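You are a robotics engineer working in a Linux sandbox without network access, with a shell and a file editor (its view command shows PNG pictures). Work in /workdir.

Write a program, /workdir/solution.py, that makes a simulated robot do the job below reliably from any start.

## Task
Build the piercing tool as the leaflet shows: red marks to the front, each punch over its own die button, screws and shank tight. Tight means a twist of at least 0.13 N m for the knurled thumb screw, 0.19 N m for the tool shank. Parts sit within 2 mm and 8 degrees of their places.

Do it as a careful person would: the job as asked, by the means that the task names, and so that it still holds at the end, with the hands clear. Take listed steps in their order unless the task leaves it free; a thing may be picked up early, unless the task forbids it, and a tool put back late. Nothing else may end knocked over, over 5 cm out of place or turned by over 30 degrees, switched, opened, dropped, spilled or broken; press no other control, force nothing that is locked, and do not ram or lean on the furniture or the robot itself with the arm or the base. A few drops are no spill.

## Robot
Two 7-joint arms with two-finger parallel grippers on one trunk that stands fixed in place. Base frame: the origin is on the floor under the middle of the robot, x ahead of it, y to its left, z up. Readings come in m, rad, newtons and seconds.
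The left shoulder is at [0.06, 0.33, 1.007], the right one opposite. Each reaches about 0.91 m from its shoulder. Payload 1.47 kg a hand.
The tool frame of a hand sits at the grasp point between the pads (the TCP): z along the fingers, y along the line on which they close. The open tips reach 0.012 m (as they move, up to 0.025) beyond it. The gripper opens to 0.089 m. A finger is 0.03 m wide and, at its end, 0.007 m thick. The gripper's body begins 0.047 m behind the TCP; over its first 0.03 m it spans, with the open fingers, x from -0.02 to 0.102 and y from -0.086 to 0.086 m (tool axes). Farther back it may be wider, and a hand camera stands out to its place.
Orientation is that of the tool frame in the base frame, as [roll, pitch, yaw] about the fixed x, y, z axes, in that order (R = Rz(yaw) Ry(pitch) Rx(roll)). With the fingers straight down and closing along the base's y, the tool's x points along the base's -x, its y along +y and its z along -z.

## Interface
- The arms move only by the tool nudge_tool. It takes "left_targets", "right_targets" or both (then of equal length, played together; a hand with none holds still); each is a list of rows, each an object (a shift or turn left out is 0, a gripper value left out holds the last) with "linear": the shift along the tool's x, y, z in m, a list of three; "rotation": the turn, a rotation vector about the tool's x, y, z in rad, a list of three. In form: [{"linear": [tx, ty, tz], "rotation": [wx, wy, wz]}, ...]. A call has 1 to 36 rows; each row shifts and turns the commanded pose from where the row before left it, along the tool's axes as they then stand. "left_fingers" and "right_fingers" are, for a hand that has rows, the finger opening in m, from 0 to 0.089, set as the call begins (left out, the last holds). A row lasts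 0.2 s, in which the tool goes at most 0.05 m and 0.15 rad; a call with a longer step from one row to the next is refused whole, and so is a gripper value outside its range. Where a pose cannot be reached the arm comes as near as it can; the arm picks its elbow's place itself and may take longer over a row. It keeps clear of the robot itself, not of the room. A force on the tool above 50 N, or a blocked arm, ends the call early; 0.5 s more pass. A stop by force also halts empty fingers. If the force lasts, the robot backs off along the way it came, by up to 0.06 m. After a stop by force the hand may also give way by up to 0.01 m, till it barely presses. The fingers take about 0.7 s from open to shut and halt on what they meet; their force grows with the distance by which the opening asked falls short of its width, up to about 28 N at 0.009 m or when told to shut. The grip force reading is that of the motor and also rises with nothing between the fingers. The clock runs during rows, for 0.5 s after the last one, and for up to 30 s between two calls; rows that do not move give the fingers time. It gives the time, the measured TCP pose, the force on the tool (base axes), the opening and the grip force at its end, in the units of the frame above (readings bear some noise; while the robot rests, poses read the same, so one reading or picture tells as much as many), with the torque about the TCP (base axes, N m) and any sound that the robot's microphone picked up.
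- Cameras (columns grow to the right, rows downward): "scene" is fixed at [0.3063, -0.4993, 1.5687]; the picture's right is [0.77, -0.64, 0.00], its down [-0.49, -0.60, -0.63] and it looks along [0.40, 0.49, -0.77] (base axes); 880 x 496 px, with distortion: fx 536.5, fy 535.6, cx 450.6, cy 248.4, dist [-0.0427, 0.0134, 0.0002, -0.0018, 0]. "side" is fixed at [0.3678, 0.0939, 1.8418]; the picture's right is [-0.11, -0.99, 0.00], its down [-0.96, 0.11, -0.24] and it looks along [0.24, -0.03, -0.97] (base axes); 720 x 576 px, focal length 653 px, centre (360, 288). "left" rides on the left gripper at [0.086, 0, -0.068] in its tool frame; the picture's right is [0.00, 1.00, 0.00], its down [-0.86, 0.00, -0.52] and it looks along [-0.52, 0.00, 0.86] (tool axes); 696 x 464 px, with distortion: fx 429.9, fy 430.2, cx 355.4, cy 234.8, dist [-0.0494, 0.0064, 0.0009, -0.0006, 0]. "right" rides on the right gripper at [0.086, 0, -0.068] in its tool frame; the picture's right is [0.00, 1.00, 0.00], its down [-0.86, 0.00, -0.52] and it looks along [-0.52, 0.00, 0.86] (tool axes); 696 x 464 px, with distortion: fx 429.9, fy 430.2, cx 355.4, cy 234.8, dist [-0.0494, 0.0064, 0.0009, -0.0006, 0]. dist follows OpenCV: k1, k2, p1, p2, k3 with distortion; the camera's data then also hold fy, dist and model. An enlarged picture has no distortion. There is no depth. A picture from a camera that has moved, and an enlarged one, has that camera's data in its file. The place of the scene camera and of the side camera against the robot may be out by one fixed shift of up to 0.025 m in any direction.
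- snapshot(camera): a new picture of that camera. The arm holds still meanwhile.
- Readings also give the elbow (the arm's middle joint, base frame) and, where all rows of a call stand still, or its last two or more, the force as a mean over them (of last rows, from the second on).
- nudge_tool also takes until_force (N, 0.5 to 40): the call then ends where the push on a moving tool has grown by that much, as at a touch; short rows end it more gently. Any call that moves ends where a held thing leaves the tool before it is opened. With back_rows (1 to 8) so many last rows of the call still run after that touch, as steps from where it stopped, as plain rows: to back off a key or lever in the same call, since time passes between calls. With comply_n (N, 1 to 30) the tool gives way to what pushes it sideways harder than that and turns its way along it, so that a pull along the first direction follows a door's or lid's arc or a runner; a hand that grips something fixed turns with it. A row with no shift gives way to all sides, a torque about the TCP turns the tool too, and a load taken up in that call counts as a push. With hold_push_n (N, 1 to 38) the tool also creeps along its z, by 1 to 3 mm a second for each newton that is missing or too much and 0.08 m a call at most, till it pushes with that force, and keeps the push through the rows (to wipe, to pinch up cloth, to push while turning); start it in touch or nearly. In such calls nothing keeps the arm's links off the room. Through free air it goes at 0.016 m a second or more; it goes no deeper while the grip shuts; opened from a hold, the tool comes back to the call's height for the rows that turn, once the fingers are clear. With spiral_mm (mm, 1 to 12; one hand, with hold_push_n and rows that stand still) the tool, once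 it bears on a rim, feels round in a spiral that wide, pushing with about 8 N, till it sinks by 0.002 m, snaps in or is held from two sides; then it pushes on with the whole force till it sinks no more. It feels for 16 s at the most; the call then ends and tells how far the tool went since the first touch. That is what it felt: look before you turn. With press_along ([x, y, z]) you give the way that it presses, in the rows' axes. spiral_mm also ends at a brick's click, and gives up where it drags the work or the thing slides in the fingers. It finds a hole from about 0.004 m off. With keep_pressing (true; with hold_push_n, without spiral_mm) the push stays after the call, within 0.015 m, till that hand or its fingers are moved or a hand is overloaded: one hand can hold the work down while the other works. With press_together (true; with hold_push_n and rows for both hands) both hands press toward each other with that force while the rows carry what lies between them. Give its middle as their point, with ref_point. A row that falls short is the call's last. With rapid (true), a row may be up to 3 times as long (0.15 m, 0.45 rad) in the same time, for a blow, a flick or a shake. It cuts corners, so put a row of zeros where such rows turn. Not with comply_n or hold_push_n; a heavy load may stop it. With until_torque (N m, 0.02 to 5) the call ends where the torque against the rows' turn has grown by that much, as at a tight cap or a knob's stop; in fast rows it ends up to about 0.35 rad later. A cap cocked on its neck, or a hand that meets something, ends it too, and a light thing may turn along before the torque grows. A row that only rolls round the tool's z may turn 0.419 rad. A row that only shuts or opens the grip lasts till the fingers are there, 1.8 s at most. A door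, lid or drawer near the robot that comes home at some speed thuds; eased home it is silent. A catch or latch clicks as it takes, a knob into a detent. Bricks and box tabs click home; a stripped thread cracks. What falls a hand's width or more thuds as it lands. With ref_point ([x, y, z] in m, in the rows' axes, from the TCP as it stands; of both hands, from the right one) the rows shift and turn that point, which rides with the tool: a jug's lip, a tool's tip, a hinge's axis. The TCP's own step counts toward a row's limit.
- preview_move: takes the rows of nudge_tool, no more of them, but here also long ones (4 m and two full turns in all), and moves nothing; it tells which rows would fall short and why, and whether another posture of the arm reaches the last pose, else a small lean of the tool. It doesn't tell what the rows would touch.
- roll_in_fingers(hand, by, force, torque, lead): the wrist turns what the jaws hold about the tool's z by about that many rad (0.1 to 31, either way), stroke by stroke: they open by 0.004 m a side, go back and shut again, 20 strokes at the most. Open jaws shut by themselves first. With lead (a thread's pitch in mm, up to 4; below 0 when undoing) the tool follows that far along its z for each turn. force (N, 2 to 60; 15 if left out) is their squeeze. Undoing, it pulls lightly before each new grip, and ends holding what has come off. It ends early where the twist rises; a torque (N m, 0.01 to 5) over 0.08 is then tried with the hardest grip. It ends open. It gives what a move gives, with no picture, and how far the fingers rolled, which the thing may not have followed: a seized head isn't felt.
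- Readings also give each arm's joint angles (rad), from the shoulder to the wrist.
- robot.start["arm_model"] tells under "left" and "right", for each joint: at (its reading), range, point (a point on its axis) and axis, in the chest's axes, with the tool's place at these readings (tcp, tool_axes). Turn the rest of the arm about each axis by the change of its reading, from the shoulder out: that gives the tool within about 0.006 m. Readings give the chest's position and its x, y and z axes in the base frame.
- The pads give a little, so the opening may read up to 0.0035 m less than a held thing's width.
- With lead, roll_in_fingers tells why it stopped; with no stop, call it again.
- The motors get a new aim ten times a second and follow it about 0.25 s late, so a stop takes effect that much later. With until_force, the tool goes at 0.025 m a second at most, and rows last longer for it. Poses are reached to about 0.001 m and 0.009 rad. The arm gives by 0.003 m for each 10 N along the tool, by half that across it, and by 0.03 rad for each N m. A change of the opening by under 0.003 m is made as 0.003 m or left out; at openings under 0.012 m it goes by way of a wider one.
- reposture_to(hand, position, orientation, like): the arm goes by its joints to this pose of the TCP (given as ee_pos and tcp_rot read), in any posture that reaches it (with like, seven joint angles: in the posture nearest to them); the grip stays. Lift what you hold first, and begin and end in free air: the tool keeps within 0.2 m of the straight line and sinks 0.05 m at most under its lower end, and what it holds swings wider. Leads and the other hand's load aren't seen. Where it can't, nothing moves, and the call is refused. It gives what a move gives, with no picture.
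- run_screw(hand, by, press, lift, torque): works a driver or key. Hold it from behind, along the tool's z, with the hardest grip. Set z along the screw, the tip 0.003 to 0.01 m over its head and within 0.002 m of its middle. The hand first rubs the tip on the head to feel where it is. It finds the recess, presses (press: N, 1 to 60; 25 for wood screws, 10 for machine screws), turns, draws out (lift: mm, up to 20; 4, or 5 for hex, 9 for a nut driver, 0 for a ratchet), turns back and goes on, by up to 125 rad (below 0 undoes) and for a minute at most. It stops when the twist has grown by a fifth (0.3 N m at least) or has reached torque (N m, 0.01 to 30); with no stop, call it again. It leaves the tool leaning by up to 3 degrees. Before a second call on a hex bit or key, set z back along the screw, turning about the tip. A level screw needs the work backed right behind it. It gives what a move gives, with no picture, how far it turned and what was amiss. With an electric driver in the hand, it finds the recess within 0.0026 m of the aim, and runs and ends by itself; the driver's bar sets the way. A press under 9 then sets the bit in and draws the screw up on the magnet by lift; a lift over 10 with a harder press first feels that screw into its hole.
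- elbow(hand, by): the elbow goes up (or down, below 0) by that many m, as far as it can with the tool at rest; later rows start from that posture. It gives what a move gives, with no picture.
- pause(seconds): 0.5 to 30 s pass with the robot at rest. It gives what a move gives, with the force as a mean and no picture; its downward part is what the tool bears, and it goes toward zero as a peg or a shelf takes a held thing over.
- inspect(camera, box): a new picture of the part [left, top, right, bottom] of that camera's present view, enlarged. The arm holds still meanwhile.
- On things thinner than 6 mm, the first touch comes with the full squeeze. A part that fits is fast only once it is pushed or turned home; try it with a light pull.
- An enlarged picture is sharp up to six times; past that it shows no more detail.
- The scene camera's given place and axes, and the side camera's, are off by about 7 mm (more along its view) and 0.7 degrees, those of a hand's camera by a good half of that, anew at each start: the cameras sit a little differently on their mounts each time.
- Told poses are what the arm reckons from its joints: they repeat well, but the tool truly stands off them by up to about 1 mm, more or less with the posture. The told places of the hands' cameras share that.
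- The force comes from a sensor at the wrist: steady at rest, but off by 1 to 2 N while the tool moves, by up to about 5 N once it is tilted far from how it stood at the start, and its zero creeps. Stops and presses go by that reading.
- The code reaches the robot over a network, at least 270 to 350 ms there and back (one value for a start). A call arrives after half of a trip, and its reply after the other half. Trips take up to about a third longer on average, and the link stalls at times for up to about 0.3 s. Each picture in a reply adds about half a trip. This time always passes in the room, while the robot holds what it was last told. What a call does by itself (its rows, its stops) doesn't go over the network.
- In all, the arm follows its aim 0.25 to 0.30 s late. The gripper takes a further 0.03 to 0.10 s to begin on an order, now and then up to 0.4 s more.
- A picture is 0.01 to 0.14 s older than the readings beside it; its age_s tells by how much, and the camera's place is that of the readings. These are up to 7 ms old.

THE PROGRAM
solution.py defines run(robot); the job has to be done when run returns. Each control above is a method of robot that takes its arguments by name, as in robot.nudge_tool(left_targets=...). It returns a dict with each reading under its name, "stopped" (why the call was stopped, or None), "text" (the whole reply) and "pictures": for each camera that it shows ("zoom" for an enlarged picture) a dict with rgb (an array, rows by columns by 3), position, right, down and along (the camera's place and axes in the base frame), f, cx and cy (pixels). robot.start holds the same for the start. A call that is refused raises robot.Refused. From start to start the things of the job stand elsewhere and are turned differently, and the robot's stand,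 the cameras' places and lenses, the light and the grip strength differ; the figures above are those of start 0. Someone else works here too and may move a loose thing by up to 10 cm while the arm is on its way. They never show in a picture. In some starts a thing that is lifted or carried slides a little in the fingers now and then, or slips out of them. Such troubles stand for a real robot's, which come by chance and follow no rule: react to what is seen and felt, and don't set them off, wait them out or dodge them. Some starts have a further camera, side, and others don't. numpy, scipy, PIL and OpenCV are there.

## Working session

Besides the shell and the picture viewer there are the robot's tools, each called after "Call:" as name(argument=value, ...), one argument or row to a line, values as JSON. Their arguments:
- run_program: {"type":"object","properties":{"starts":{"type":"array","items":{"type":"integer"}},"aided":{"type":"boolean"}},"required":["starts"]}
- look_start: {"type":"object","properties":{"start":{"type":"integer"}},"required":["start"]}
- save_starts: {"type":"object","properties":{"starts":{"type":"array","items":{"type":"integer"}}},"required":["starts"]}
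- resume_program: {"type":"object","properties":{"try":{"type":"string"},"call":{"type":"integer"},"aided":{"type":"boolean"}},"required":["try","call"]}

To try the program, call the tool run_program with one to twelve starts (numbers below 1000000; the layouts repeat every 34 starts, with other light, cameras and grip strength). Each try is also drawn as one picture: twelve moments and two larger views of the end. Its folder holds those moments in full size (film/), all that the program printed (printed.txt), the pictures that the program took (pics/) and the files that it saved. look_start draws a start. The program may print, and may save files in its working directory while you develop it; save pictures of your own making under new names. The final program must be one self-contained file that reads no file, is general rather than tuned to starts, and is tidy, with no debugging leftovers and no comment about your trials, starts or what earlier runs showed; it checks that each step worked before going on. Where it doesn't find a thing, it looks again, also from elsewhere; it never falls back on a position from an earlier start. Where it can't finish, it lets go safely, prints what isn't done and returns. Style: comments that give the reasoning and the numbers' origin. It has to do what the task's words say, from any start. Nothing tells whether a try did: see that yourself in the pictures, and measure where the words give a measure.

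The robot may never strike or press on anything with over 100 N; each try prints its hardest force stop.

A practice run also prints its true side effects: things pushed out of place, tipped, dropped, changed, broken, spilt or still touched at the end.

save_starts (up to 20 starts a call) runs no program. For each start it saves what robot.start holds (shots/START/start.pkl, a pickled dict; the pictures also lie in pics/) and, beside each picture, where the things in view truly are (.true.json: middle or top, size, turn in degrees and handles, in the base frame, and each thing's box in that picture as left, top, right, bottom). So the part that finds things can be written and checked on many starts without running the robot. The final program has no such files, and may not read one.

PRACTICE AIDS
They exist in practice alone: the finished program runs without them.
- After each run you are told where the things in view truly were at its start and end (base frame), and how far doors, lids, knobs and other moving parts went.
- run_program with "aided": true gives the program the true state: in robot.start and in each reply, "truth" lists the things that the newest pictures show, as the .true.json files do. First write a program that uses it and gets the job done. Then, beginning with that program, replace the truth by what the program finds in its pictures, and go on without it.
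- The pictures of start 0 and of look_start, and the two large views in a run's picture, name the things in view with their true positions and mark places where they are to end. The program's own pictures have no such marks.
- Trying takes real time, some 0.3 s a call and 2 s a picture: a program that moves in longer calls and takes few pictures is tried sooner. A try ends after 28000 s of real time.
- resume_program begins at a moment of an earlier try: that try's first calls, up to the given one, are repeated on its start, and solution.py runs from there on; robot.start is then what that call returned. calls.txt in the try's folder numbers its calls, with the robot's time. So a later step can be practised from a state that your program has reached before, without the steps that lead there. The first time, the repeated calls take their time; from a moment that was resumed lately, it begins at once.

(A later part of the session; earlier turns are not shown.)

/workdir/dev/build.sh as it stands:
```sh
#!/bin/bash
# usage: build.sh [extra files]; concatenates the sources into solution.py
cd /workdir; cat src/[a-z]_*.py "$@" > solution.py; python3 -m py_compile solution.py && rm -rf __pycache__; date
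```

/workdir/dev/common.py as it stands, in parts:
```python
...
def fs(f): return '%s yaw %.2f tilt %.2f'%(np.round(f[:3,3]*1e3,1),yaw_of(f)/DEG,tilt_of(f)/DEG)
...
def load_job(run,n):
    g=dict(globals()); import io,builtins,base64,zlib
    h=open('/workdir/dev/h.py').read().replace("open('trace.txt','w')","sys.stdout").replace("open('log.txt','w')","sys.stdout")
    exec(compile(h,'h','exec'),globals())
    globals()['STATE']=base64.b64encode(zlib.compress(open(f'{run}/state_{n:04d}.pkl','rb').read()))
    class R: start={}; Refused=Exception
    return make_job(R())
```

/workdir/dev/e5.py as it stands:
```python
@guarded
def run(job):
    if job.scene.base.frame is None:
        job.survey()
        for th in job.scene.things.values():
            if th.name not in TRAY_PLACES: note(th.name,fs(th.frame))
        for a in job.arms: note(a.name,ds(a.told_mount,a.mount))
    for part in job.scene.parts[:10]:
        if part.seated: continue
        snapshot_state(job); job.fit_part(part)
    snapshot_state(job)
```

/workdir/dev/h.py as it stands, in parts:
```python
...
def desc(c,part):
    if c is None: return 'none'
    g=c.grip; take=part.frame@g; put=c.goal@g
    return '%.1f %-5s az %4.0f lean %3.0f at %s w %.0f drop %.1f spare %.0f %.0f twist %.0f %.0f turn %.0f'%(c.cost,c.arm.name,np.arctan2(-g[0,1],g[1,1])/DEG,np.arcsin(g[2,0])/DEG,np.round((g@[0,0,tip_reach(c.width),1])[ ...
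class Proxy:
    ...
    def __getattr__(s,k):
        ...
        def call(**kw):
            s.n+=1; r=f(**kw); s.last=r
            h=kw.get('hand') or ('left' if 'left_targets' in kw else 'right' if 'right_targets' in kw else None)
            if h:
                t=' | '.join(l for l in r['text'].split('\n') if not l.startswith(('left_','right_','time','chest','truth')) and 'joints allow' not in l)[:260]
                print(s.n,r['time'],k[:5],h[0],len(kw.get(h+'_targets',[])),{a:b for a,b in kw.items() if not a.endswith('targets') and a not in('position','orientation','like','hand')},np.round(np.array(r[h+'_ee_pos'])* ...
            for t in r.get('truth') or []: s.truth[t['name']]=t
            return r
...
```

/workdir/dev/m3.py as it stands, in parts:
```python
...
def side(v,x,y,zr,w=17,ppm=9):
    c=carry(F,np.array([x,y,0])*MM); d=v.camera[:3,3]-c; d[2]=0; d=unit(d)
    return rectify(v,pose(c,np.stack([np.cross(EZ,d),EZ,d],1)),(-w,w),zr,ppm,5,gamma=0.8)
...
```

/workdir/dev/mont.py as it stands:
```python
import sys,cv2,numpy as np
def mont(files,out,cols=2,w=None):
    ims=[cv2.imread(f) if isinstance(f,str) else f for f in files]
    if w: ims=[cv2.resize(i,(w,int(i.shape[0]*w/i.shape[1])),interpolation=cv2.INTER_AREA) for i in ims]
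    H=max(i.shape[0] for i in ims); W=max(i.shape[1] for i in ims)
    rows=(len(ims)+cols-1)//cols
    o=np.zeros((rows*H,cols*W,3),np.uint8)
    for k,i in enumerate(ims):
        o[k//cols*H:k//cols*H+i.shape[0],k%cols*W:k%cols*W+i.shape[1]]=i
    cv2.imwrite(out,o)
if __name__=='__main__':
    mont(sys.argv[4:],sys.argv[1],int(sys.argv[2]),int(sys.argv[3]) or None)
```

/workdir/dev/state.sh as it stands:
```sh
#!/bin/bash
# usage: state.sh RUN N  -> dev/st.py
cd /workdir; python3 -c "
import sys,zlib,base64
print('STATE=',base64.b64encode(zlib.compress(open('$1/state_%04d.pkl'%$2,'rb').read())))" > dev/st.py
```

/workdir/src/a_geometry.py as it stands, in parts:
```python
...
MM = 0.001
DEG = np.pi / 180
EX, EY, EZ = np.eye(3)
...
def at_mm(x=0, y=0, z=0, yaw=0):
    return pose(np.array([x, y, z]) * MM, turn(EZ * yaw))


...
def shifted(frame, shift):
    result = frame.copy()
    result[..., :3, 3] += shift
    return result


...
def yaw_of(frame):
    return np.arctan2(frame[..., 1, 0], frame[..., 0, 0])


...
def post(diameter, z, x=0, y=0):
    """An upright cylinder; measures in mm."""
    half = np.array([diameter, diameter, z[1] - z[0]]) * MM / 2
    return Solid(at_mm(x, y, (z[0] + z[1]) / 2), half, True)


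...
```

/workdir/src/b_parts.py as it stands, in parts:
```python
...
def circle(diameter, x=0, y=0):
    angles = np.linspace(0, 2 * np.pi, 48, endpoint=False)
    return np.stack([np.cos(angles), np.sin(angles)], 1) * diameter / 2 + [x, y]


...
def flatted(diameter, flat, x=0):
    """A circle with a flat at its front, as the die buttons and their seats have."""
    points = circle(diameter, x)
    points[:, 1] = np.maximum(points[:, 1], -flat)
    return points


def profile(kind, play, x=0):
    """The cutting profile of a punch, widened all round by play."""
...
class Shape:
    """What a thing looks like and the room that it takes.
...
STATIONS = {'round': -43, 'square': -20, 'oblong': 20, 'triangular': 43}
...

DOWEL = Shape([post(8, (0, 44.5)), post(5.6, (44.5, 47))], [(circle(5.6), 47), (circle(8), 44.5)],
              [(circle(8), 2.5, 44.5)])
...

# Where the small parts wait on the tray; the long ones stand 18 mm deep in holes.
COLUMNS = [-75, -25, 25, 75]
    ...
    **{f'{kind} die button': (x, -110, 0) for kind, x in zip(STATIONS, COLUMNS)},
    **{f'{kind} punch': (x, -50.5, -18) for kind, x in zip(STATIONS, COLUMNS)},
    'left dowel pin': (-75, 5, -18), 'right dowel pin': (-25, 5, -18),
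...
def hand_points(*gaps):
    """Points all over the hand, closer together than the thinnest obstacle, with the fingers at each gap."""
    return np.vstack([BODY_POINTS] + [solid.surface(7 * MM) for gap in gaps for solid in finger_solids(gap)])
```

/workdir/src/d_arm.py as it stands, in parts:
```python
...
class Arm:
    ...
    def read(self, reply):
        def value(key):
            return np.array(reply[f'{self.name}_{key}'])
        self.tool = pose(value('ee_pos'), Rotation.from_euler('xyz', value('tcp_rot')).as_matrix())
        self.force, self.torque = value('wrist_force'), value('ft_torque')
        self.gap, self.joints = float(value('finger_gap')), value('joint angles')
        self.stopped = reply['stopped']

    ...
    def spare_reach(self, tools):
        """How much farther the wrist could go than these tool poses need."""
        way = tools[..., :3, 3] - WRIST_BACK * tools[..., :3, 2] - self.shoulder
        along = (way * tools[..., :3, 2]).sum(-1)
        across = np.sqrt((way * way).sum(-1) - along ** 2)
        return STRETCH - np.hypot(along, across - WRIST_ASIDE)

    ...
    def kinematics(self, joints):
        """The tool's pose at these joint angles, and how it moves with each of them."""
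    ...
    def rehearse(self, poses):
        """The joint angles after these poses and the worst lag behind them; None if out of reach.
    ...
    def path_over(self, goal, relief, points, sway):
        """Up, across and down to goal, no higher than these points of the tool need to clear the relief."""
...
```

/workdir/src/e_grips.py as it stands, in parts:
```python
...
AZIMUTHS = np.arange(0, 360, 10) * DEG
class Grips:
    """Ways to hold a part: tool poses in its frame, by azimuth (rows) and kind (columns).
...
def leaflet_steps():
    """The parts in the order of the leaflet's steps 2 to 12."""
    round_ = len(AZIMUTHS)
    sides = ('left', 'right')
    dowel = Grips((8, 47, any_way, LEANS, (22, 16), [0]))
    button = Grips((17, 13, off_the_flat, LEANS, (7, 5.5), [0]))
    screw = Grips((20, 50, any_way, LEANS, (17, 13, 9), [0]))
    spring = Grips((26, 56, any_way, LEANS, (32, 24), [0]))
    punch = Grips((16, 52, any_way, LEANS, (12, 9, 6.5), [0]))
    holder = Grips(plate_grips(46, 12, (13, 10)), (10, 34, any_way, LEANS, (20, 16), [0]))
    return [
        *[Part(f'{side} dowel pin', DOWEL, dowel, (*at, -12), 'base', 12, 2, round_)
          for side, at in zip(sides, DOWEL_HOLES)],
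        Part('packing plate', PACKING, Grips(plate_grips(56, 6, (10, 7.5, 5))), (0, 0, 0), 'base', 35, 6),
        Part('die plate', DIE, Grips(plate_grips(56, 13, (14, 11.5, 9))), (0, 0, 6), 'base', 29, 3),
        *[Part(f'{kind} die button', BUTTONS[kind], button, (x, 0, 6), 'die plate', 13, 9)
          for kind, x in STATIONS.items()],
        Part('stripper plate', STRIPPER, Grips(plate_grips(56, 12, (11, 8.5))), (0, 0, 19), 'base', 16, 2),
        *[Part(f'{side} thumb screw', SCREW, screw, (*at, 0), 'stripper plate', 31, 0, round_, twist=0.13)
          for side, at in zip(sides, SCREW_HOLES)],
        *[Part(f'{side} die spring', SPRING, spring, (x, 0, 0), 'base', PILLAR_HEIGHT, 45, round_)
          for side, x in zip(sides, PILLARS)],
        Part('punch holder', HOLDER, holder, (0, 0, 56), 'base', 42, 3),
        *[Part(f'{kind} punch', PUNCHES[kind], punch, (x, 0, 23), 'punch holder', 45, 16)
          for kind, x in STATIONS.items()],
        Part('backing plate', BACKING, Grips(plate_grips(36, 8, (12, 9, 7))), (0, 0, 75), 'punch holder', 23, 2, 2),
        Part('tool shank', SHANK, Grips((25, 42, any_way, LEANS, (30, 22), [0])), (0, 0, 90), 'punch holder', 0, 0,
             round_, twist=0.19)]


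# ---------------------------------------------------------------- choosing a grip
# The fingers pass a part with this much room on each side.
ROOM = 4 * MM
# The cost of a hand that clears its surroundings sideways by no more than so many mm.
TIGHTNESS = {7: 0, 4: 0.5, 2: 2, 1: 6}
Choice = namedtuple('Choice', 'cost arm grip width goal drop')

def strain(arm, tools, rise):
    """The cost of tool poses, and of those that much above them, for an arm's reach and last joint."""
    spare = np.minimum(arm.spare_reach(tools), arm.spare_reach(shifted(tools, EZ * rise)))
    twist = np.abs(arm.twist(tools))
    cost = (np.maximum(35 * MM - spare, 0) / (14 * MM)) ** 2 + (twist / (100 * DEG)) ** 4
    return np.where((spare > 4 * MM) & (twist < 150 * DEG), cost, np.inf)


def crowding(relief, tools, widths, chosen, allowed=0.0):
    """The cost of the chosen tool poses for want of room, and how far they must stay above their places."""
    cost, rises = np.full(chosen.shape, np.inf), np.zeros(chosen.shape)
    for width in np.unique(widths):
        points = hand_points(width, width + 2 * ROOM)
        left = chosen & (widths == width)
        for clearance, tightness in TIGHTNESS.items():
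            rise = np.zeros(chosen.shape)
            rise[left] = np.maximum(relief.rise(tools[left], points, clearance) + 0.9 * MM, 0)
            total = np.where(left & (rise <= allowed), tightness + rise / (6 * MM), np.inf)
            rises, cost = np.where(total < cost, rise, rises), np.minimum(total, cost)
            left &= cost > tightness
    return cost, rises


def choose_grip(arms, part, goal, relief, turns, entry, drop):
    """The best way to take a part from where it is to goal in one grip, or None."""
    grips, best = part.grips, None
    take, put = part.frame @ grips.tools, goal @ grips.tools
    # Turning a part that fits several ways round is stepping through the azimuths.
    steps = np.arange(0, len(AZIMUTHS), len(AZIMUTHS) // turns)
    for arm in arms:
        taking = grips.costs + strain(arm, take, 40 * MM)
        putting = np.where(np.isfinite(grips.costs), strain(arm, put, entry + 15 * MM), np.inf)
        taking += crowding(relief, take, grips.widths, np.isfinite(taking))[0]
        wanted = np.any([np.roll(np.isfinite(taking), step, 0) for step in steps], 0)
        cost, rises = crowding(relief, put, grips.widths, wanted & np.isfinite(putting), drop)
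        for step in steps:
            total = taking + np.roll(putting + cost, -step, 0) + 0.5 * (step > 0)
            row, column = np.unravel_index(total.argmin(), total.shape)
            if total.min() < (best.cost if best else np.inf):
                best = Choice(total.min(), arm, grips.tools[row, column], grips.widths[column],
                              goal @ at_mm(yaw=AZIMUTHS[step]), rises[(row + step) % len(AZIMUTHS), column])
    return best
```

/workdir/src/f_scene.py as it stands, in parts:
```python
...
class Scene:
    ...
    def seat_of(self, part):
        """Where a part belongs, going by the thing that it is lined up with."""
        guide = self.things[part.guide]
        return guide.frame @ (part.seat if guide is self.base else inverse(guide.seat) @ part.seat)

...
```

```bash
cd /workdir && python3 - <<'E'
import re
p='src/b_parts.py'; s=open(p).read()
a=s.index("DOWEL = Shape("); b=s.index("# Where the small parts wait")
s=s[:a]+'''DOWEL = Shape([post(8, (0, 46)), post(6.4, (46, 47))], [(circle(6.4), 47), (circle(8), 46)], [(circle(8), 1.5, 46)])
SCREW = Shape([post(19.3, (36, 52)), post(6, (0, 36))], [(circle(19.3), 52)],
              [(circle(19.3), 36, 52), (circle(6), 1.5, 36)])
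SPRING = Shape([post(25.6, (0, 56))], [(circle(25.6), 53.5), (circle(16), 53.5)], [(circle(25.6), 2.5, 53.5)])
SHANK = Shape([post(25, (0, 39.5)), post(21.6, (39.5, 43))], [(circle(21.6), 43), (circle(25), 39.5)],
              [(circle(25), 0, 39.5)])
BUTTONS = {kind: Shape([post(14, (0, 13)), post(17.4, (0, 13), y=0.3)],
                       [(flatted(17.8, 6.9), 13), (profile(kind, 0.5), 13)], [(flatted(18, 7), 1.3, 13)])
           for kind in STATIONS}
PUNCHES = {kind: Shape([post(16, (44, 52)), post(6, (0, 44))], [(circle(15.4), 52)],
                       [(circle(16), 44, 51.5), (profile(kind, 0), 1.5, 44)])
           for kind in STATIONS}

'''+s[b:]
s=s.replace("(x, -50.5, -18)","(x, -50, -18)")
open(p,'w').write(s)
p='src/e_grips.py'; s=open(p).read()
s=s.replace("Grips((20, 50, any_way","Grips((20, 52, any_way").replace("(x, 0, 23), 'punch holder', 45, 16)","(x, 0, 24), 'punch holder', 44, 16)")
s=s.replace("(0, 0, 75), 'punch holder', 23, 2, 2)","(0, 0, 76), 'punch holder', 22, 2, 2)").replace("Grips((25, 42, any_way","Grips((25, 43, any_way")
open(p,'w').write(s)
E
cat > dev/m17.py <<'E'
exec(open('/workdir/dev/common.py').read())
job=load_job('runs/019_start2',122); sc=job.scene
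print(fs(sc.base.frame))
for part in sc.parts[4:]:
    relief=sc.relief(part); goal=sc.seat_of(part); g=part.grips
    print(part.name, desc(choose_grip(job.arms,part,goal,relief,part.turns,part.entry,part.drop),part))
    if 'button' in part.name or 'punch' in part.name.split()[1]:
      for arm in job.arms:
        put=goal@g.tools; c=g.costs+strain(arm,put,part.entry+15*MM)
        cost,rises=crowding(relief,put,g.widths,np.isfinite(c),part.drop); tot=c+cost
        o=[]
        for r in np.argsort(tot.min(1))[:5]:
            k=tot[r].argmin()
            if np.isfinite(tot[r,k]): o.append('az%d l%d %.1f(t%.1f r%.0f)'%(AZIMUTHS[r]/DEG+.5,round(np.arcsin(g.tools[r,k][2,0])/DEG),tot[r,k],cost[r,k]-rises[r,k]/(6*MM),rises[r,k]*1e3))
        print('    ',arm.name,*o)
    part.frame=goal; part.seated=True
E
python3 dev/m17.py
```

```text
[710.9  29.5 760.6] yaw -90.04 tilt 0.00
round die button 4.6 right az  -50 lean  50 at [-5.  5. 17.] w 17 drop 8.7 spare 292 122 twist -22 -19 turn -0
     left az130 l50 5.1(t2.0 r9)
     right az130 l50 4.6(t2.0 r9)
square die button 3.8 left  az  -90 lean  30 at [ 0.  9. 14.] w 17 drop 8.3 spare 81 122 twist -41 -31 turn -0
     left az90 l30 3.8(t2.0 r8) az80 l40 4.1(t2.0 r8) az100 l20 4.3(t2.0 r9) az70 l50 4.6(t2.0 r9) az50 l0 5.9(t2.0 r8)
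     right az90 l30 3.8(t2.0 r8) az80 l40 4.2(t2.0 r8) az100 l20 4.3(t2.0 r9) az70 l50 4.9(t2.0 r9)
oblong die button 1.9 left  az -120 lean  35 at [ 4.  8. 15.] w 17 drop 8.3 spare 86 130 twist -7 6 turn -0
     left az50 l10 1.4(t0.0 r8) az60 l35 1.9(t0.0 r8) az70 l35 1.9(t0.0 r8) az80 l35 2.0(t0.0 r9) az90 l40 2.1(t0.0 r8)
     right az70 l35 2.1(t0.0 r8) az80 l35 2.1(t0.0 r9) az90 l40 2.1(t0.0 r8) az60 l35 2.2(t0.0 r8) az50 l35 2.4(t0.0 r8)
triangular die button 4.5 left  az -130 lean  50 at [ 5.  5. 17.] w 17 drop 8.3 spare 89 149 twist 6 28 turn -0
     left az50 l50 4.5(t2.0 r8)
     right az50 l50 5.1(t2.0 r8)
stripper plate 1.2 left  az -180 lean  20 at [4. 0. 6.] w 56 drop 0.3 spare 31 39 twist 86 72 turn -0
left thumb screw 0.2 right az  -60 lean  20 at [ 0.  0. 40.] w 20 drop 0.0 spare 161 38 twist -13 0 turn -0
right thumb screw 0.1 right az  -90 lean  10 at [ 0.  0. 38.] w 20 drop 0.0 spare 133 52 twist 16 29 turn -0
left die spring 1.6 right az  -50 lean  25 at [ 0.  0. 38.] w 26 drop 0.3 spare 85 48 twist -19 -8 turn -0
right die spring 0.8 right az  -40 lean  20 at [ 0.  0. 29.] w 26 drop 0.3 spare 80 94 twist -35 -31 turn -0
punch holder none
round punch 1.8 right az  -10 lean  35 at [-6.  1. 49.] w 16 drop 5.3 spare 164 46 twist -67 -60 turn -0
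     left az0 l15 1.3(t0.0 r5) az10 l15 1.4(t0.0 r2) az20 l10 1.5(t0.5 r5) az30 l5 1.8(t0.5 r5) az140 l15 2.0(t0.5 r5)
     right az170 l35 1.6(t0.0 r5) az160 l30 1.8(t0.5 r5) az180 l45 2.1(t0.0 r5) az150 l40 2.1(t0.5 r5) az140 l50 3.1(t0.0 r12)
square punch 3.4 left  az -150 lean  40 at [ 6.  3. 50.] w 16 drop 15.5 spare 58 134 twist 46 52 turn -0
     left az0 l45 2.8(t0.5 r6) az20 l50 3.3(t0.5 r9) az30 l40 3.4(t0.0 r16) az10 l45 3.4(t0.5 r10) az40 l40 3.8(t0.5 r16)
     right az180 l35 3.3(t0.5 r4) az170 l30 3.4(t0.5 r6) az160 l25 4.0(t0.5 r11) az150 l25 4.6(t0.5 r15) az140 l25 6.1(t2.0 r15)
oblong punch 3.4 right az   -0 lean  45 at [-7.  0. 51.] w 16 drop 5.8 spare 164 55 twist -90 -79 turn -0
     left az0 l25 2.5(t0.5 r2) az10 l20 3.0(t0.5 r5) az20 l20 3.8(t0.5 r10) az30 l25 4.7(t0.5 r15) az130 l45 5.2(t0.5 r16)
     right az180 l45 2.8(t0.5 r6) az160 l50 3.2(t0.5 r9) az170 l45 3.3(t0.5 r10) az150 l40 3.3(t0.0 r16) az140 l45 3.8(t0.5 r14)
triangular punch 1.9 right az  -10 lean  25 at [-7.  1. 49.] w 16 drop 2.5 spare 180 54 twist -74 -61 turn -0
     left az0 l30 1.7(t0.0 r5) az10 l30 1.9(t0.5 r5) az20 l30 2.3(t0.5 r8) az30 l15 2.4(t0.0 r13) az40 l15 2.8(t0.5 r13)
     right az180 l25 1.5(t0.0 r5) az170 l25 1.6(t0.0 r3) az160 l15 1.9(t0.0 r6) az150 l15 2.0(t0.0 r3) az140 l15 2.5(t0.5 r3)
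backing plate 0.9 left  az -180 lean  20 at [3. 0. 1.] w 36 drop 0.0 spare 217 35 twist 73 71 turn -0
tool shank 0.1 right az  -70 lean  15 at [ 0.  0. 17.] w 25 drop 0.0 spare 90 39 twist -4 10 turn -0
```

```bash
cd /workdir && python3 - <<'E'
p='src/e_grips.py'; s=open(p).read()
s=s.replace('''# The fingers pass a part with this much room on each side.
ROOM = 4 * MM''','''# On each side, the fingers come down past a part with this much room, and let go by that much.
ROOM, RELEASE = 4 * MM, 2.5 * MM''')
s=s.replace("def crowding(relief, tools, widths, chosen, allowed=0.0):","def crowding(relief, tools, widths, room, chosen, allowed=0.0):")
s=s.replace("points = hand_points(width, width + 2 * ROOM)","points = hand_points(width, width + 2 * room)")
s=s.replace("crowding(relief, take, grips.widths, np","crowding(relief, take, grips.widths, ROOM, np").replace("crowding(relief, put, grips.widths, wanted","crowding(relief, put, grips.widths, RELEASE, wanted")
open(p,'w').write(s)
p='dev/m17.py'; s=open(p).read()
s=s.replace("g.widths,np","g.widths,RELEASE,np").replace("sc.parts[4:]","sc.parts[4:8]")
s=s.replace("    part.frame=goal;","""    c=choose_grip(job.arms,part,goal,relief,part.turns,part.entry,part.drop); arm=c.arm
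    arm.aim=arm.park
    j=arm.joints.copy(); arm.joints=np.array([-0.16*-arm.side,-0.6,0,2.45,0.05,1.04,-0.18*-arm.side]); arm.aim=arm.kinematics(arm.joints)[0]
    g=shifted(part.frame@c.grip,EZ*0.03); pts=hand_points(0.025)
    for sway in np.array([0,-8,8,-16,16,-24,24,-34,34])*DEG:
        print('   ',round(sway/DEG),arm.rehearse(arm.path_over(g,sc.relief(),pts,sway)+[g]))
    part.frame=goal;""")
open(p,'w').write(s)
E
python3 dev/m17.py
```

```text
[710.9  29.5 760.6] yaw -90.04 tilt 0.00
round die button 4.1 right az  -50 lean  40 at [-5.  6. 16.] w 17 drop 8.3 spare 277 103 twist -15 -14 turn -0
     left az130 l40 4.5(t2.0 r8) az120 l50 4.9(t2.0 r8) az110 l45 8.5(t6.0 r8) az100 l45 9.0(t6.0 r8)
     right az130 l40 4.1(t2.0 r8) az120 l50 4.5(t2.0 r8) az110 l45 8.3(t6.0 r8) az100 l45 8.9(t6.0 r8)
    0 (array([-0.28,  0.53,  0.79,  2.26,  0.81, -0.34, -1.07]), np.float64(0.0050339381852642084))
    -8 (array([ 0.18,  0.43,  0.01,  2.3 , -0.64, -0.32,  0.38]), np.float64(0.0029852113385196773))
    8 (array([ 0.46,  0.42, -0.01,  2.04,  2.02,  0.03, -2.04]), np.float64(0.0033497132129766565))
    -16 (array([-0.33,  0.54,  0.54,  2.01, -2.09, -0.02,  1.65]), np.float64(0.006528252534551832))
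    16 (array([ 0.56,  0.41, -0.11,  2.05,  1.98,  0.06, -1.98]), np.float64(0.002659122126342283))
    -24 (array([-0.45,  0.57,  0.66,  2.05, -2.  ,  0.04,  1.51]), np.float64(0.003823961887711971))
    24 (array([ 0.59,  0.42, -0.15,  2.06,  1.97,  0.07, -1.96]), np.float64(0.0023977634333251785))
    -34 (array([-0.56,  0.62,  0.79,  2.07, -1.95,  0.11,  1.41]), np.float64(0.002162128956103857))
    34 (array([ 0.62,  0.42, -0.17,  2.06,  1.97,  0.08, -1.95]), np.float64(0.0014140045982822859))
square die button 3.8 left  az  -90 lean  30 at [ 0.  9. 14.] w 17 drop 8.3 spare 81 122 twist -41 -31 turn -0
     left az90 l30 3.8(t2.0 r8) az80 l40 4.1(t2.0 r8) az100 l20 4.3(t2.0 r9) az70 l50 4.6(t2.0 r9) az50 l0 5.9(t2.0 r8)
     right az90 l30 3.8(t2.0 r8) az80 l40 4.2(t2.0 r8) az100 l20 4.2(t2.0 r9) az70 l50 4.9(t2.0 r9)
    0 (array([ 0.63,  0.85,  0.24,  1.36, -0.82,  0.63,  1.15]), np.float64(0.0012398715054176375))
    -8 (array([ 0.77,  0.83,  0.05,  1.38, -0.62,  0.56,  1.05]), np.float64(0.0009047766997314414))
    8 (array([ 0.53,  0.88,  0.41,  1.35, -0.97,  0.69,  1.21]), np.float64(0.00164567039331386))
    -16 (array([ 0.92,  0.83, -0.17,  1.4 , -0.37,  0.51,  0.92]), np.float64(0.0008772487402123146))
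    16 (array([ 0.44,  0.92,  0.54,  1.34, -1.09,  0.76,  1.25]), np.float64(0.00212725733107121))
    -24 (array([ 1.06,  0.86, -0.35,  1.41, -0.13,  0.48,  0.78]), np.float64(0.001487356346403585))
    24 (array([ 0.37,  0.96,  0.67,  1.33, -1.2 ,  0.82,  1.28]), np.float64(0.0027029992977553015))
    -34 (array([ 1.17,  0.9 , -0.5 ,  1.41,  0.11,  0.48,  0.64]), np.float64(0.0021604938899649298))
    34 (array([ 0.3 ,  1.01,  0.8 ,  1.32, -1.32,  0.89,  1.3 ]), np.float64(0.003310255649454512))
oblong die button 1.9 left  az -120 lean  35 at [ 4.  8. 15.] w 17 drop 8.3 spare 86 130 twist -7 6 turn -0
     left az50 l10 1.4(t0.0 r8) az60 l35 1.9(t0.0 r8) az70 l35 1.9(t0.0 r8) az80 l35 2.0(t0.0 r9) az90 l40 2.1(t0.0 r8)
     right az70 l35 2.1(t0.0 r8) az80 l35 2.1(t0.0 r9) az90 l40 2.1(t0.0 r8) az60 l35 2.2(t0.0 r8) az100 l45 2.3(t0.0 r8)
    0 (array([ 0.61,  0.88,  0.23,  1.42, -0.61,  0.29,  0.52]), np.float64(0.0009181882829767494))
    -8 (array([ 0.77,  0.86,  0.03,  1.45, -0.26,  0.23,  0.29]), np.float64(0.0005047049300912575))
    8 (array([ 0.49,  0.92,  0.41,  1.39, -0.87,  0.36,  0.66]), np.float64(0.0013355378631984458))
    -16 (array([ 0.92,  0.86, -0.14,  1.45,  0.11,  0.22,  0.04]), np.float64(0.0005563025101941469))
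    16 (array([ 0.4 ,  0.96,  0.55,  1.37, -1.04,  0.43,  0.74]), np.float64(0.0017610713578019108))
    -24 (array([ 1.03,  0.88, -0.27,  1.44,  0.38,  0.25, -0.15]), np.float64(0.0010219601853330203))
    24 (array([ 0.32,  1.01,  0.68,  1.36, -1.17,  0.49,  0.78]), np.float64(0.0022449611612895856))
    -34 (array([ 1.12,  0.91, -0.38,  1.42,  0.58,  0.28, -0.27]), np.float64(0.001739345107487918))
    34 (array([ 0.25,  1.07,  0.82,  1.35, -1.31,  0.57,  0.82]), np.float64(0.0024569874783404544))
triangular die button 4.2 left  az -130 lean  40 at [ 5.  6. 16.] w 17 drop 8.6 spare 70 130 twist 4 21 turn -0
     left az50 l40 4.2(t2.0 r9) az60 l50 4.5(t2.0 r8) az80 l50 4.5(t2.0 r8) az70 l45 8.3(t6.0 r8)
     right az50 l40 4.6(t2.0 r9) az80 l50 4.7(t2.0 r8) az60 l50 4.9(t2.0 r8) az70 l45 8.5(t6.0 r8)
    0 (array([ 0.61,  0.98,  0.29,  1.32, -0.59,  0.2 ,  0.34]), np.float64(0.000916147428011706))
    -8 (array([ 0.76,  0.94,  0.11,  1.36, -0.15,  0.15,  0.03]), np.float64(0.0004952087940076066))
    8 (array([ 0.5 ,  1.02,  0.47,  1.29, -0.89,  0.27,  0.5 ]), np.float64(0.0013454811004874367))
    -16 (array([ 0.91,  0.94, -0.05,  1.35,  0.3 ,  0.16, -0.29]), np.float64(0.0006262233380869286))
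    16 (array([ 0.42,  1.07,  0.61,  1.27, -1.08,  0.34,  0.59]), np.float64(0.0017534015997906188))
    -24 (array([ 1.02,  0.96, -0.19,  1.32,  0.6 ,  0.2 , -0.49]), np.float64(0.0009530930840479737))
    24 (array([ 0.36,  1.12,  0.73,  1.25, -1.22,  0.4 ,  0.63]), np.float64(0.0021935161588890325))
    -34 (array([ 1.1 ,  0.98, -0.3 ,  1.3 ,  0.8 ,  0.24, -0.6 ]), np.float64(0.0014892569011939955))
    34 (array([ 0.3 ,  1.18,  0.86,  1.24, -1.36,  0.48,  0.67]), np.float64(0.0024311595874172407))
```

```bash
cd /workdir && dev/state.sh runs/019_start2 122 && dev/build.sh dev/st.py dev/h.py dev/e5.py
```

```text
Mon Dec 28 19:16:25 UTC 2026
```

Call:
resume_program(
  try="runs/019_start2",
  call=122,
  aided=true,
)

```text
start 2: the program ran to its end; ended at 223 s after 1 calls; force stops 0; side effects: none; picture: runs/021_start2/film.png
truly, at the start (base frame, m): packing plate middle [0.606, 0.336, 0.761], turned -74.0 degrees; die plate middle [0.688, 0.36, 0.764], turned -74.0 degrees; stripper plate middle [0.771, 0.385, 0.764], turned -74.0 degrees; punch holder middle [0.861, 0.447, 0.775], turned 118.0 degrees; backing plate middle [0.568, 0.138, 0.762], turned -83.0 degrees; round die button middle [0.614, -0.127, 0.77], turned -102.0 degrees; round punch middle [0.671, -0.139, 0.772], turned -102.0 degrees; square die button middle [0.603, -0.176, 0.77], turned -102.0 degrees; square punch middle [0.661, -0.188, 0.772], turned -102.0 degrees; oblong die button middle [0.593, -0.225, 0.77], turned -102.0 degrees; oblong punch middle [0.651, -0.237, 0.772], turned -102.0 degrees; triangular die button middle [0.583, -0.274, 0.77], turned -102.0 degrees; triangular punch middle [0.641, -0.286, 0.772], turned -102.0 degrees; dowel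 pin middle [0.725, -0.15, 0.769], turned -102.0 degrees; die spring middle [0.784, -0.163, 0.792], turned -102.0 degrees; dowel pin middle [0.715, -0.199, 0.769], turned -102.0 degrees
truly, at the end (base frame, m): packing plate middle [0.606, 0.336, 0.761], turned -74.0 degrees; die plate middle [0.693, 0.361, 0.764], turned -74.0 degrees; stripper plate middle [0.771, 0.385, 0.764], turned -74.0 degrees; punch holder middle [0.861, 0.447, 0.775], turned 118.0 degrees; backing plate middle [0.568, 0.138, 0.762], turned -83.0 degrees; round die button middle [0.614, -0.127, 0.77], turned -102.0 degrees; round punch middle [0.671, -0.139, 0.772], turned -102.0 degrees; square die button middle [0.604, -0.176, 0.77], turned -102.0 degrees; square punch middle [0.661, -0.188, 0.772], turned -102.0 degrees; oblong die button middle [0.593, -0.225, 0.77], turned -102.0 degrees; oblong punch middle [0.651, -0.237, 0.772], turned -102.0 degrees; triangular die button middle [0.583, -0.274, 0.77], turned -102.0 degrees; triangular punch middle [0.641, -0.286, 0.772], turned -102.0 degrees; dowel pin middle [0.692, 0.061, 0.774], turned -90.0 degrees; die spring middle [0.784, -0.163, 0.792], turned -102.0 degrees; dowel pin middle [0.711, -0.019, 0.766], turned -92.0 degrees
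^^
  File "solution.py", line 1348, in fit_part
    self.take(part, choice)
    ~~~~~~~~~^^^^^^^^^^^^^^
  File "solution.py", line 1253, in take
    self.travel(arm, shifted(grip, EZ * rise), choice.width + 2 * ROOM)
    ~~~~~~~~~~~^^^^^^^^^^^^^^^^^^^^^^^^^^^^^^^^^^^^^^^^^^^^^^^^^^^^^^^^
  File "solution.py", line 1181, in travel
    self.travel(other, other.park)
    ~~~~~~~~~~~^^^^^^^^^^^^^^^^^^^
  File "solution.py", line 1196, in travel
    raise Trouble(f'the {arm.name} hand did not get where it should ({arm.stopped})')
<run_path>.Trouble: the left hand did not get where it should (None)
```

```bash
cd /workdir && cat $(ls -d runs/* | tail -1)/log.txt | cut -c1-150
```

```text
122 round die button 4.1 right az  -50 lean  40 at [-5.  6. 16.] w 17 drop 8.3 spare 277 103 twist -15 -14 turn -0
123 Traceback (most recent call last):
  File "solution.py", line 1418, in run
    try: body(job)
         ~~~~^^^^^
  File "solution.py", line 1431, in run
    snapshot_state(job); job.fit_part(part)
                         ~~~~~~~~~~~~^^^^^^
  File "solution.py", line 1348, in fit_part
    self.take(part, choice)
    ~~~~~~~~~^^^^^^^^^^^^^^
  File "solution.py", line 1253, in take
    self.travel(arm, shifted(grip, EZ * rise), choice.width + 2 * ROOM)
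    ~~~~~~~~~~~^^^^^^^^^^^^^^^^^^^^^^^^^^^^^^^^^^^^^^^^^^^^^^^^^^^^^^^^
  File "solution.py", line 1181, in travel
    self.travel(other, other.park)
    ~~~~~~~~~~~^^^^^^^^^^^^^^^^^^^
  File "solution.py", line 1196, in travel
    raise Trouble(f'the {arm.name} hand did not get where it should ({arm.stopped})')
<run_path>.Trouble: the left hand did not get where it should (None)
```

```bash
cd /workdir && wc -l runs/01[89]_start2/calls.txt runs/021_start2/calls.txt; sed -n '30,46p' runs/019_start2/calls.txt | cut -c1-200; echo; sed -n '36,44p' runs/018_start2/calls.txt | cut -c1-200; echo; tail -5 runs/021_start2/calls.txt | cut -c1-200; cat runs/021_start2/trace.txt | cut -c1-300; cat runs/021_start2/printed.txt | head -20; ls runs/021_start2
```

```text
  40 runs/018_start2/calls.txt
 125 runs/019_start2/calls.txt
 123 runs/021_start2/calls.txt
 288 total
30 61.9 s nudge_tool
31 62.2 s snapshot
32 65.0 s nudge_tool
33 65.4 s snapshot
34 69.1 s nudge_tool
35 69.4 s inspect
36 71.0 s nudge_tool
37 72.8 s nudge_tool
38 74.1 s nudge_tool
39 76.0 s nudge_tool
40 79.2 s nudge_tool
41 79.6 s inspect
42 81.1 s nudge_tool
43 82.7 s nudge_tool
44 84.1 s nudge_tool
45 85.6 s nudge_tool
46 86.0 s inspect

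36 90.0 s nudge_tool
37 91.9 s nudge_tool
38 93.4 s nudge_tool
39 95.2 s nudge_tool
40 98.6 s nudge_tool

119 214.6 s nudge_tool
120 216.0 s nudge_tool
121 217.7 s nudge_tool
122 218.0 s snapshot
123 223.3 s nudge_tool
123 223.3 nudge l 18 {} [ 419.6  380.3 1049.6] [-0.55 -0.65  0.3   2.42  0.28  1.1  -0.37] F [ 0.  -0.4 -0.5] gap 0.0612 
^^
  File "solution.py", line 1348, in fit_part
    self.take(part, choice)
    ~~~~~~~~~^^^^^^^^^^^^^^
  File "solution.py", line 1253, in take
    self.travel(arm, shifted(grip, EZ * rise), choice.width + 2 * ROOM)
    ~~~~~~~~~~~^^^^^^^^^^^^^^^^^^^^^^^^^^^^^^^^^^^^^^^^^^^^^^^^^^^^^^^^
  File "solution.py", line 1181, in travel
    self.travel(other, other.park)
    ~~~~~~~~~~~^^^^^^^^^^^^^^^^^^^
  File "solution.py", line 1196, in travel
    raise Trouble(f'the {arm.name} hand did not get where it should ({arm.stopped})')
<run_path>.Trouble: the left hand did not get where it should (None)

calls.txt
film
film.png
log.txt
pics
printed.txt
solution.py
state_0122.pkl
trace.txt
views.pkl
```

View /workdir/runs/021_start2/film.png

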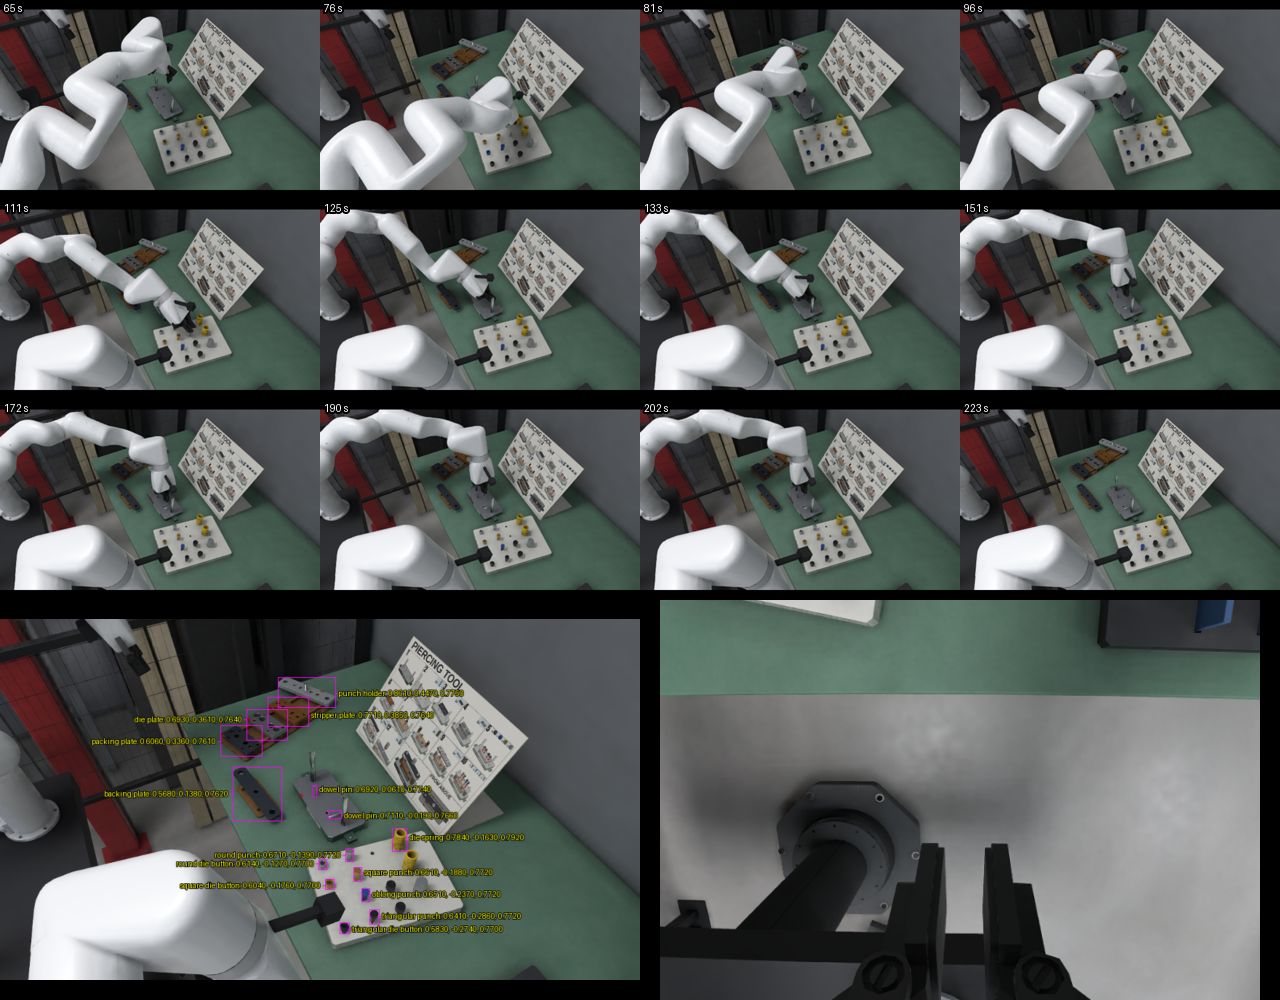

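```bash
cd /workdir && paste runs/019_start2/calls.txt runs/021_start2/calls.txt | awk 'NR%6==0 || (NR>54 && NR<76)' | cut -c1-100; sed -n 1,40p runs/019_start2/trace.txt | cut -c1-210 | sed -n 17,36p
```

```text
6 13.4 s snapshot	6 13.4 s snapshot
12 24.7 s snapshot	12 24.7 s snapshot
18 36.2 s snapshot	18 36.2 s snapshot
24 50.0 s nudge_tool	24 50.0 s nudge_tool
30 61.9 s nudge_tool	30 61.9 s nudge_tool
36 71.0 s nudge_tool	36 71.0 s nudge_tool
42 81.1 s nudge_tool	42 81.1 s nudge_tool
48 87.8 s inspect	48 87.8 s inspect
54 100.0 s nudge_tool	54 100.0 s nudge_tool
55 100.3 s inspect	55 100.3 s inspect
56 105.5 s nudge_tool	56 105.5 s nudge_tool
57 111.1 s nudge_tool	57 111.1 s nudge_tool
58 111.4 s inspect	58 111.4 s inspect
59 112.7 s nudge_tool	59 112.7 s nudge_tool
60 114.6 s nudge_tool	60 114.6 s nudge_tool
61 115.9 s nudge_tool	61 115.8 s nudge_tool
62 117.7 s nudge_tool	62 117.7 s nudge_tool
63 121.6 s nudge_tool	63 121.6 s nudge_tool
64 121.9 s inspect	64 121.9 s inspect
65 123.5 s nudge_tool	65 123.4 s nudge_tool
66 125.0 s nudge_tool	66 124.9 s nudge_tool
67 126.5 s nudge_tool	67 126.5 s nudge_tool
68 128.0 s nudge_tool	68 128.0 s nudge_tool
69 128.3 s inspect	69 128.2 s inspect
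70 132.6 s nudge_tool	70 131.4 s nudge_tool
71 133.8 s nudge_tool	71 132.7 s nudge_tool
72 136.2 s nudge_tool	72 135.1 s nudge_tool
73 136.7 s inspect	73 135.6 s inspect
74 141.6 s nudge_tool	74 140.5 s nudge_tool
75 142.0 s inspect	75 140.8 s inspect
78 146.5 s nudge_tool	78 145.0 s nudge_tool
84 157.7 s nudge_tool	84 156.2 s nudge_tool
90 165.5 s nudge_tool	90 164.0 s nudge_tool
96 176.5 s snapshot	96 175.0 s snapshot
102 187.7 s nudge_tool	102 186.0 s nudge_tool
108 197.3 s nudge_tool	108 195.7 s nudge_tool
114 205.3 s snapshot	114 203.5 s snapshot
120 217.9 s nudge_tool	120 216.0 s nudge_tool
54 100.0 nudge r 1 {'until_force': 8} [686.2  57.9 835.9] [ 0.37  0.93  0.31  1.14 -0.33  0.86  0.19] F [ 0.6 -0.1 -0.1] gap 0.0129 
56 105.5 nudge r 19 {} [ 420.5 -379.5 1040.8] [-0.16 -0.6   0.    2.45  0.05  1.04 -0.18] F [ 0.1 -0.5  0.1] gap 0.0129 
57 111.1 nudge l 23 {'left_fingers': 0.016} [ 706.8 -187.   830.7] [ 0.36  1.14  0.5   1.13  0.28  0.18 -0.93] F [-1.8 -1.6  0. ] gap 0.0156 
59 112.7 nudge l 1 {} [ 706.7 -187.2  820.6] [ 0.36  1.17  0.51  1.12  0.28  0.17 -0.94] F [-1.7 -1.2  0.6] gap 0.0156 
60 114.6 nudge l 1 {'until_force': 8} [ 707.9 -186.4  797. ] [ 0.37  1.22  0.51  1.09  0.27  0.16 -0.95] F [-1.4 -1.4 -0.3] gap 0.0156 
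61 115.9 nudge l 1 {'left_fingers': 0.0} [ 708.1 -186.4  796.7] [ 0.37  1.22  0.51  1.09  0.27  0.16 -0.95] F [-1.5 -1.3  1.1] gap 0.0082 
62 117.7 nudge l 1 {'until_force': 20} [ 708.2 -185.9  820.7] [ 0.36  1.16  0.49  1.12  0.27  0.18 -0.93] F [-1.1 -1.4  0.3] gap 0.0082 
63 121.6 nudge l 14 {} [720.  -8. 819.] [-0.09  0.96  0.71  1.66  0.39 -0.08 -1.12] F [-1.3 -1.4 -0.3] gap 0.0082 
65 123.5 nudge l 2 {} [721.   -7.5 816.1] [-0.08  0.96  0.7   1.66  0.39 -0.09 -1.12] F [-1.4 -1.5 -0.5] gap 0.0082 
66 125.0 nudge l 3 {} [720.3  -8.  816.7] [-0.08  0.96  0.7   1.66  0.39 -0.09 -1.12] F [-1.3 -1.6 -0.6] gap 0.0082 
67 126.5 nudge l 3 {} [720.3  -7.8 816. ] [-0.08  0.96  0.7   1.66  0.39 -0.08 -1.11] F [-1.7 -1.8 -0.4] gap 0.0082 
68 128.0 nudge l 3 {} [720.9  -7.4 817.1] [-0.08  0.96  0.7   1.66  0.39 -0.08 -1.11] F [-1.4 -1.6  0.2] gap 0.0082 
70 132.6 nudge l 16 {'until_force': 6} [720.3  -7.6 800.7] [-0.09  1.01  0.71  1.65  0.37 -0.1  -1.13] F [-1.7 -1.   2.5] gap 0.0082 
71 133.8 nudge l 1 {'left_fingers': 0.013000000000000001} [720.1  -7.6 797.9] [-0.09  1.01  0.72  1.65  0.37 -0.11 -1.13] F [-1.6 -1.5  0. ] gap 0.0129 
72 136.2 nudge l 4 {'until_force': 8} [720.3  -6.4 835.5] [-0.09  0.91  0.7   1.67  0.39 -0.06 -1.09] F [-1.2 -1.4 -0.5] gap 0.0129 
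74 141.6 nudge l 18 {'left_fingers': 0.064} [609.7 322.  800.8] [-0.54  0.52  0.49  1.96  0.17  0.68 -1.52] F [-0.7 -1.  -0.2] gap 0.0636 
76 143.3 nudge l 1 {} [610.2 322.1 795.3] [-0.54  0.52  0.49  1.99  0.17  0.63 -1.53] F [-0.2 -0.7 -0.1] gap 0.0636 
77 144.7 nudge l 1 {'until_force': 8} [610.  322.5 782.4] [-0.53  0.55  0.48  2.    0.16  0.59 -1.53] F [-0.4 -1.   0. ] gap 0.0636 
78 146.5 nudge l 1 {'left_fingers': 0.0} [610.1 322.5 782.6] [-0.53  0.55  0.48  2.    0.16  0.59 -1.53] F [-0.3 -1.2  0. ] gap 0.0562 
79 148.4 nudge l 1 {'until_force': 20} [610.2 323.1 807.6] [-0.54  0.49  0.49  1.99  0.18  0.65 -1.53] F [-0.8 -0.7 -3.6] gap 0.0562 
```

```bash
cd /workdir && python3 - <<'E'
p='src/e_grips.py'; s=open(p).read()
a=s.index("Choice = namedtuple")
s=s[:a]+'''# stroke: how far the hand can turn clockwise from where it puts a threaded part in.
Choice = namedtuple('Choice', 'cost arm grip width goal drop stroke')


def strain(arm, tools, rise):
    """The cost of tool poses, and of those that much above them, for an arm's reach and last joint."""
    spare = np.minimum(arm.spare_reach(tools), arm.spare_reach(shifted(tools, EZ * rise)))
    twist = np.abs(arm.twist(tools))
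    cost = (np.maximum(35 * MM - spare, 0) / (14 * MM)) ** 2 + (twist / (100 * DEG)) ** 4
    return np.where((spare > 4 * MM) & (twist < 150 * DEG), cost, np.inf)


def crowding(relief, tools, widths, room, chosen, allowed=0.0):
    """The cost of the chosen tool poses for want of room, and how far they must stay above their places."""
    cost, rises = np.full(chosen.shape, np.inf), np.zeros(chosen.shape)
    for width in np.unique(widths):
        points = hand_points(width, width + 2 * room)
        left = chosen & (widths == width)
        for clearance, tightness in TIGHTNESS.items():
            rise = np.zeros(chosen.shape)
            rise[left] = np.maximum(relief.rise(tools[left], points, clearance) + 0.9 * MM, 0)
            total = np.where(left & (rise <= allowed), tightness + rise / (6 * MM), np.inf)
            rises, cost = np.where(total < cost, rise, rises), np.minimum(total, cost)
            left &= cost > tightness
    return cost, rises


def stroking(costs):
    """The cost of the best clockwise stroke from each grip on, and its angle."""
    steps = np.arange(1, len(AZIMUTHS) // 2 + 1)
    worst = np.maximum.accumulate([np.roll(costs, step, 0) for step in np.r_[0, steps]])[1:]
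    # Short strokes cost time.
    total = worst + (5 / AZIMUTHS[steps])[:, None, None]
    return total.min(0), AZIMUTHS[steps][total.argmin(0)]


def choose_grip(arms, part, goal, relief, turns, entry, drop):
    """The best way to take a part from where it is to goal in one grip, or None."""
    grips, best = part.grips, None
    take, put = part.frame @ grips.tools, goal @ grips.tools
    # Turning a part that fits several ways round is stepping through the azimuths.
    steps = np.arange(0, len(AZIMUTHS), len(AZIMUTHS) // turns)
    for arm in arms:
        taking = grips.costs + strain(arm, take, 40 * MM)
        putting = np.where(np.isfinite(grips.costs), strain(arm, put, entry + 15 * MM), np.inf)
        taking += crowding(relief, take, grips.widths, ROOM, np.isfinite(taking))[0]
        wanted = np.any([np.roll(np.isfinite(taking), step, 0) for step in steps], 0)
        cost, rises = crowding(relief, put, grips.widths, ROOM if part.twist else RELEASE,
                               wanted & np.isfinite(putting), drop)
        putting, strokes = stroking(putting + cost) if part.twist else (putting + cost, 0 * rises)
        for step in steps:
            total = taking + np.roll(putting, -step, 0) + 0.5 * (step > 0)
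            row, column = np.unravel_index(total.argmin(), total.shape)
            if total.min() < (best.cost if best else np.inf):
                there = (row + step) % len(AZIMUTHS), column
                best = Choice(total.min(), arm, grips.tools[row, column], grips.widths[column],
                              goal @ at_mm(yaw=AZIMUTHS[step]), rises[there], strokes[there])
    return best
'''
open(p,'w').write(s)
p='dev/h.py'; s=open(p).read()
s=s.replace("turn %.0f'%(","turn %.0f stroke %.0f'%(").replace("yaw_of(c.goal)/DEG+90)","yaw_of(c.goal)/DEG+90,c.stroke/DEG)").replace("np.arctan2(-g[0,1],g[1,1])/DEG","np.arctan2(g[0,1],-g[1,1])/DEG")
s=s.replace("'gap',r[h+'_finger_gap']","'T',np.array(r[h+'_ft_torque']),'gap',r[h+'_finger_gap']")
open(p,'w').write(s)
E
cat > dev/m17.py <<'E'
exec(open('/workdir/dev/common.py').read())
for dy in (-0.055,0,0.1):
  job=load_job('runs/019_start2',122); sc=job.scene
  for t in sc.things.values():
    if t.frame is not None: t.frame=shifted(t.frame,EY*dy)
  print(fs(sc.base.frame))
  for part in sc.parts[4:]:
    relief=sc.relief(part); goal=sc.seat_of(part); g=part.grips
    if part.twist: t=time.time(); print(part.name, desc(choose_grip(job.arms,part,goal,relief,part.turns,part.entry,part.drop),part),round(time.time()-t,1))
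    part.frame=goal; part.seated=True
E
python3 dev/m17.py
```

```text
[710.9 -25.5 760.6] yaw -90.04 tilt 0.00
left thumb screw 5.8 right az  100 lean  35 at [-1.  4. 44.] w 20 drop 0.0 spare 215 29 twist 6 -76 turn 80 stroke 70 0.1
right thumb screw 4.6 right az  110 lean  25 at [-0.  1. 41.] w 20 drop 0.0 spare 194 143 twist -14 4 turn -0 stroke 80 0.1
tool shank 3.2 right az  170 lean  15 at [ 0.  0. 17.] w 25 drop 0.0 spare 46 33 twist -74 -58 turn -0 stroke 110 0.1
[710.9  29.5 760.6] yaw -90.04 tilt 0.00
left thumb screw 6.2 right az  170 lean  35 at [-4.  1. 44.] w 20 drop 0.0 spare 132 34 twist -77 -63 turn -0 stroke 60 0.1
right thumb screw 5.5 right az  120 lean  45 at [-2.  4. 46.] w 20 drop 0.0 spare 242 174 twist -31 -5 turn -0 stroke 80 0.1
tool shank 3.5 right az  170 lean  25 at [ 0.  0. 19.] w 25 drop 0.0 spare 64 39 twist -74 -58 turn -0 stroke 100 0.0
[710.9 129.5 760.6] yaw -90.04 tilt 0.00
left thumb screw 7.8 left  az   70 lean  35 at [ 1.  4. 44.] w 20 drop 0.0 spare 58 32 twist -7 -95 turn 90 stroke 50 0.1
right thumb screw 4.1 left  az   60 lean  35 at [ 2.  4. 44.] w 20 drop 0.0 spare 36 154 twist 3 -55 turn 50 stroke 110 0.1
tool shank 4.3 left  az   70 lean  50 at [ 0.  1. 24.] w 25 drop 0.0 spare 31 57 twist -9 -90 turn 80 stroke 150 0.0
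```

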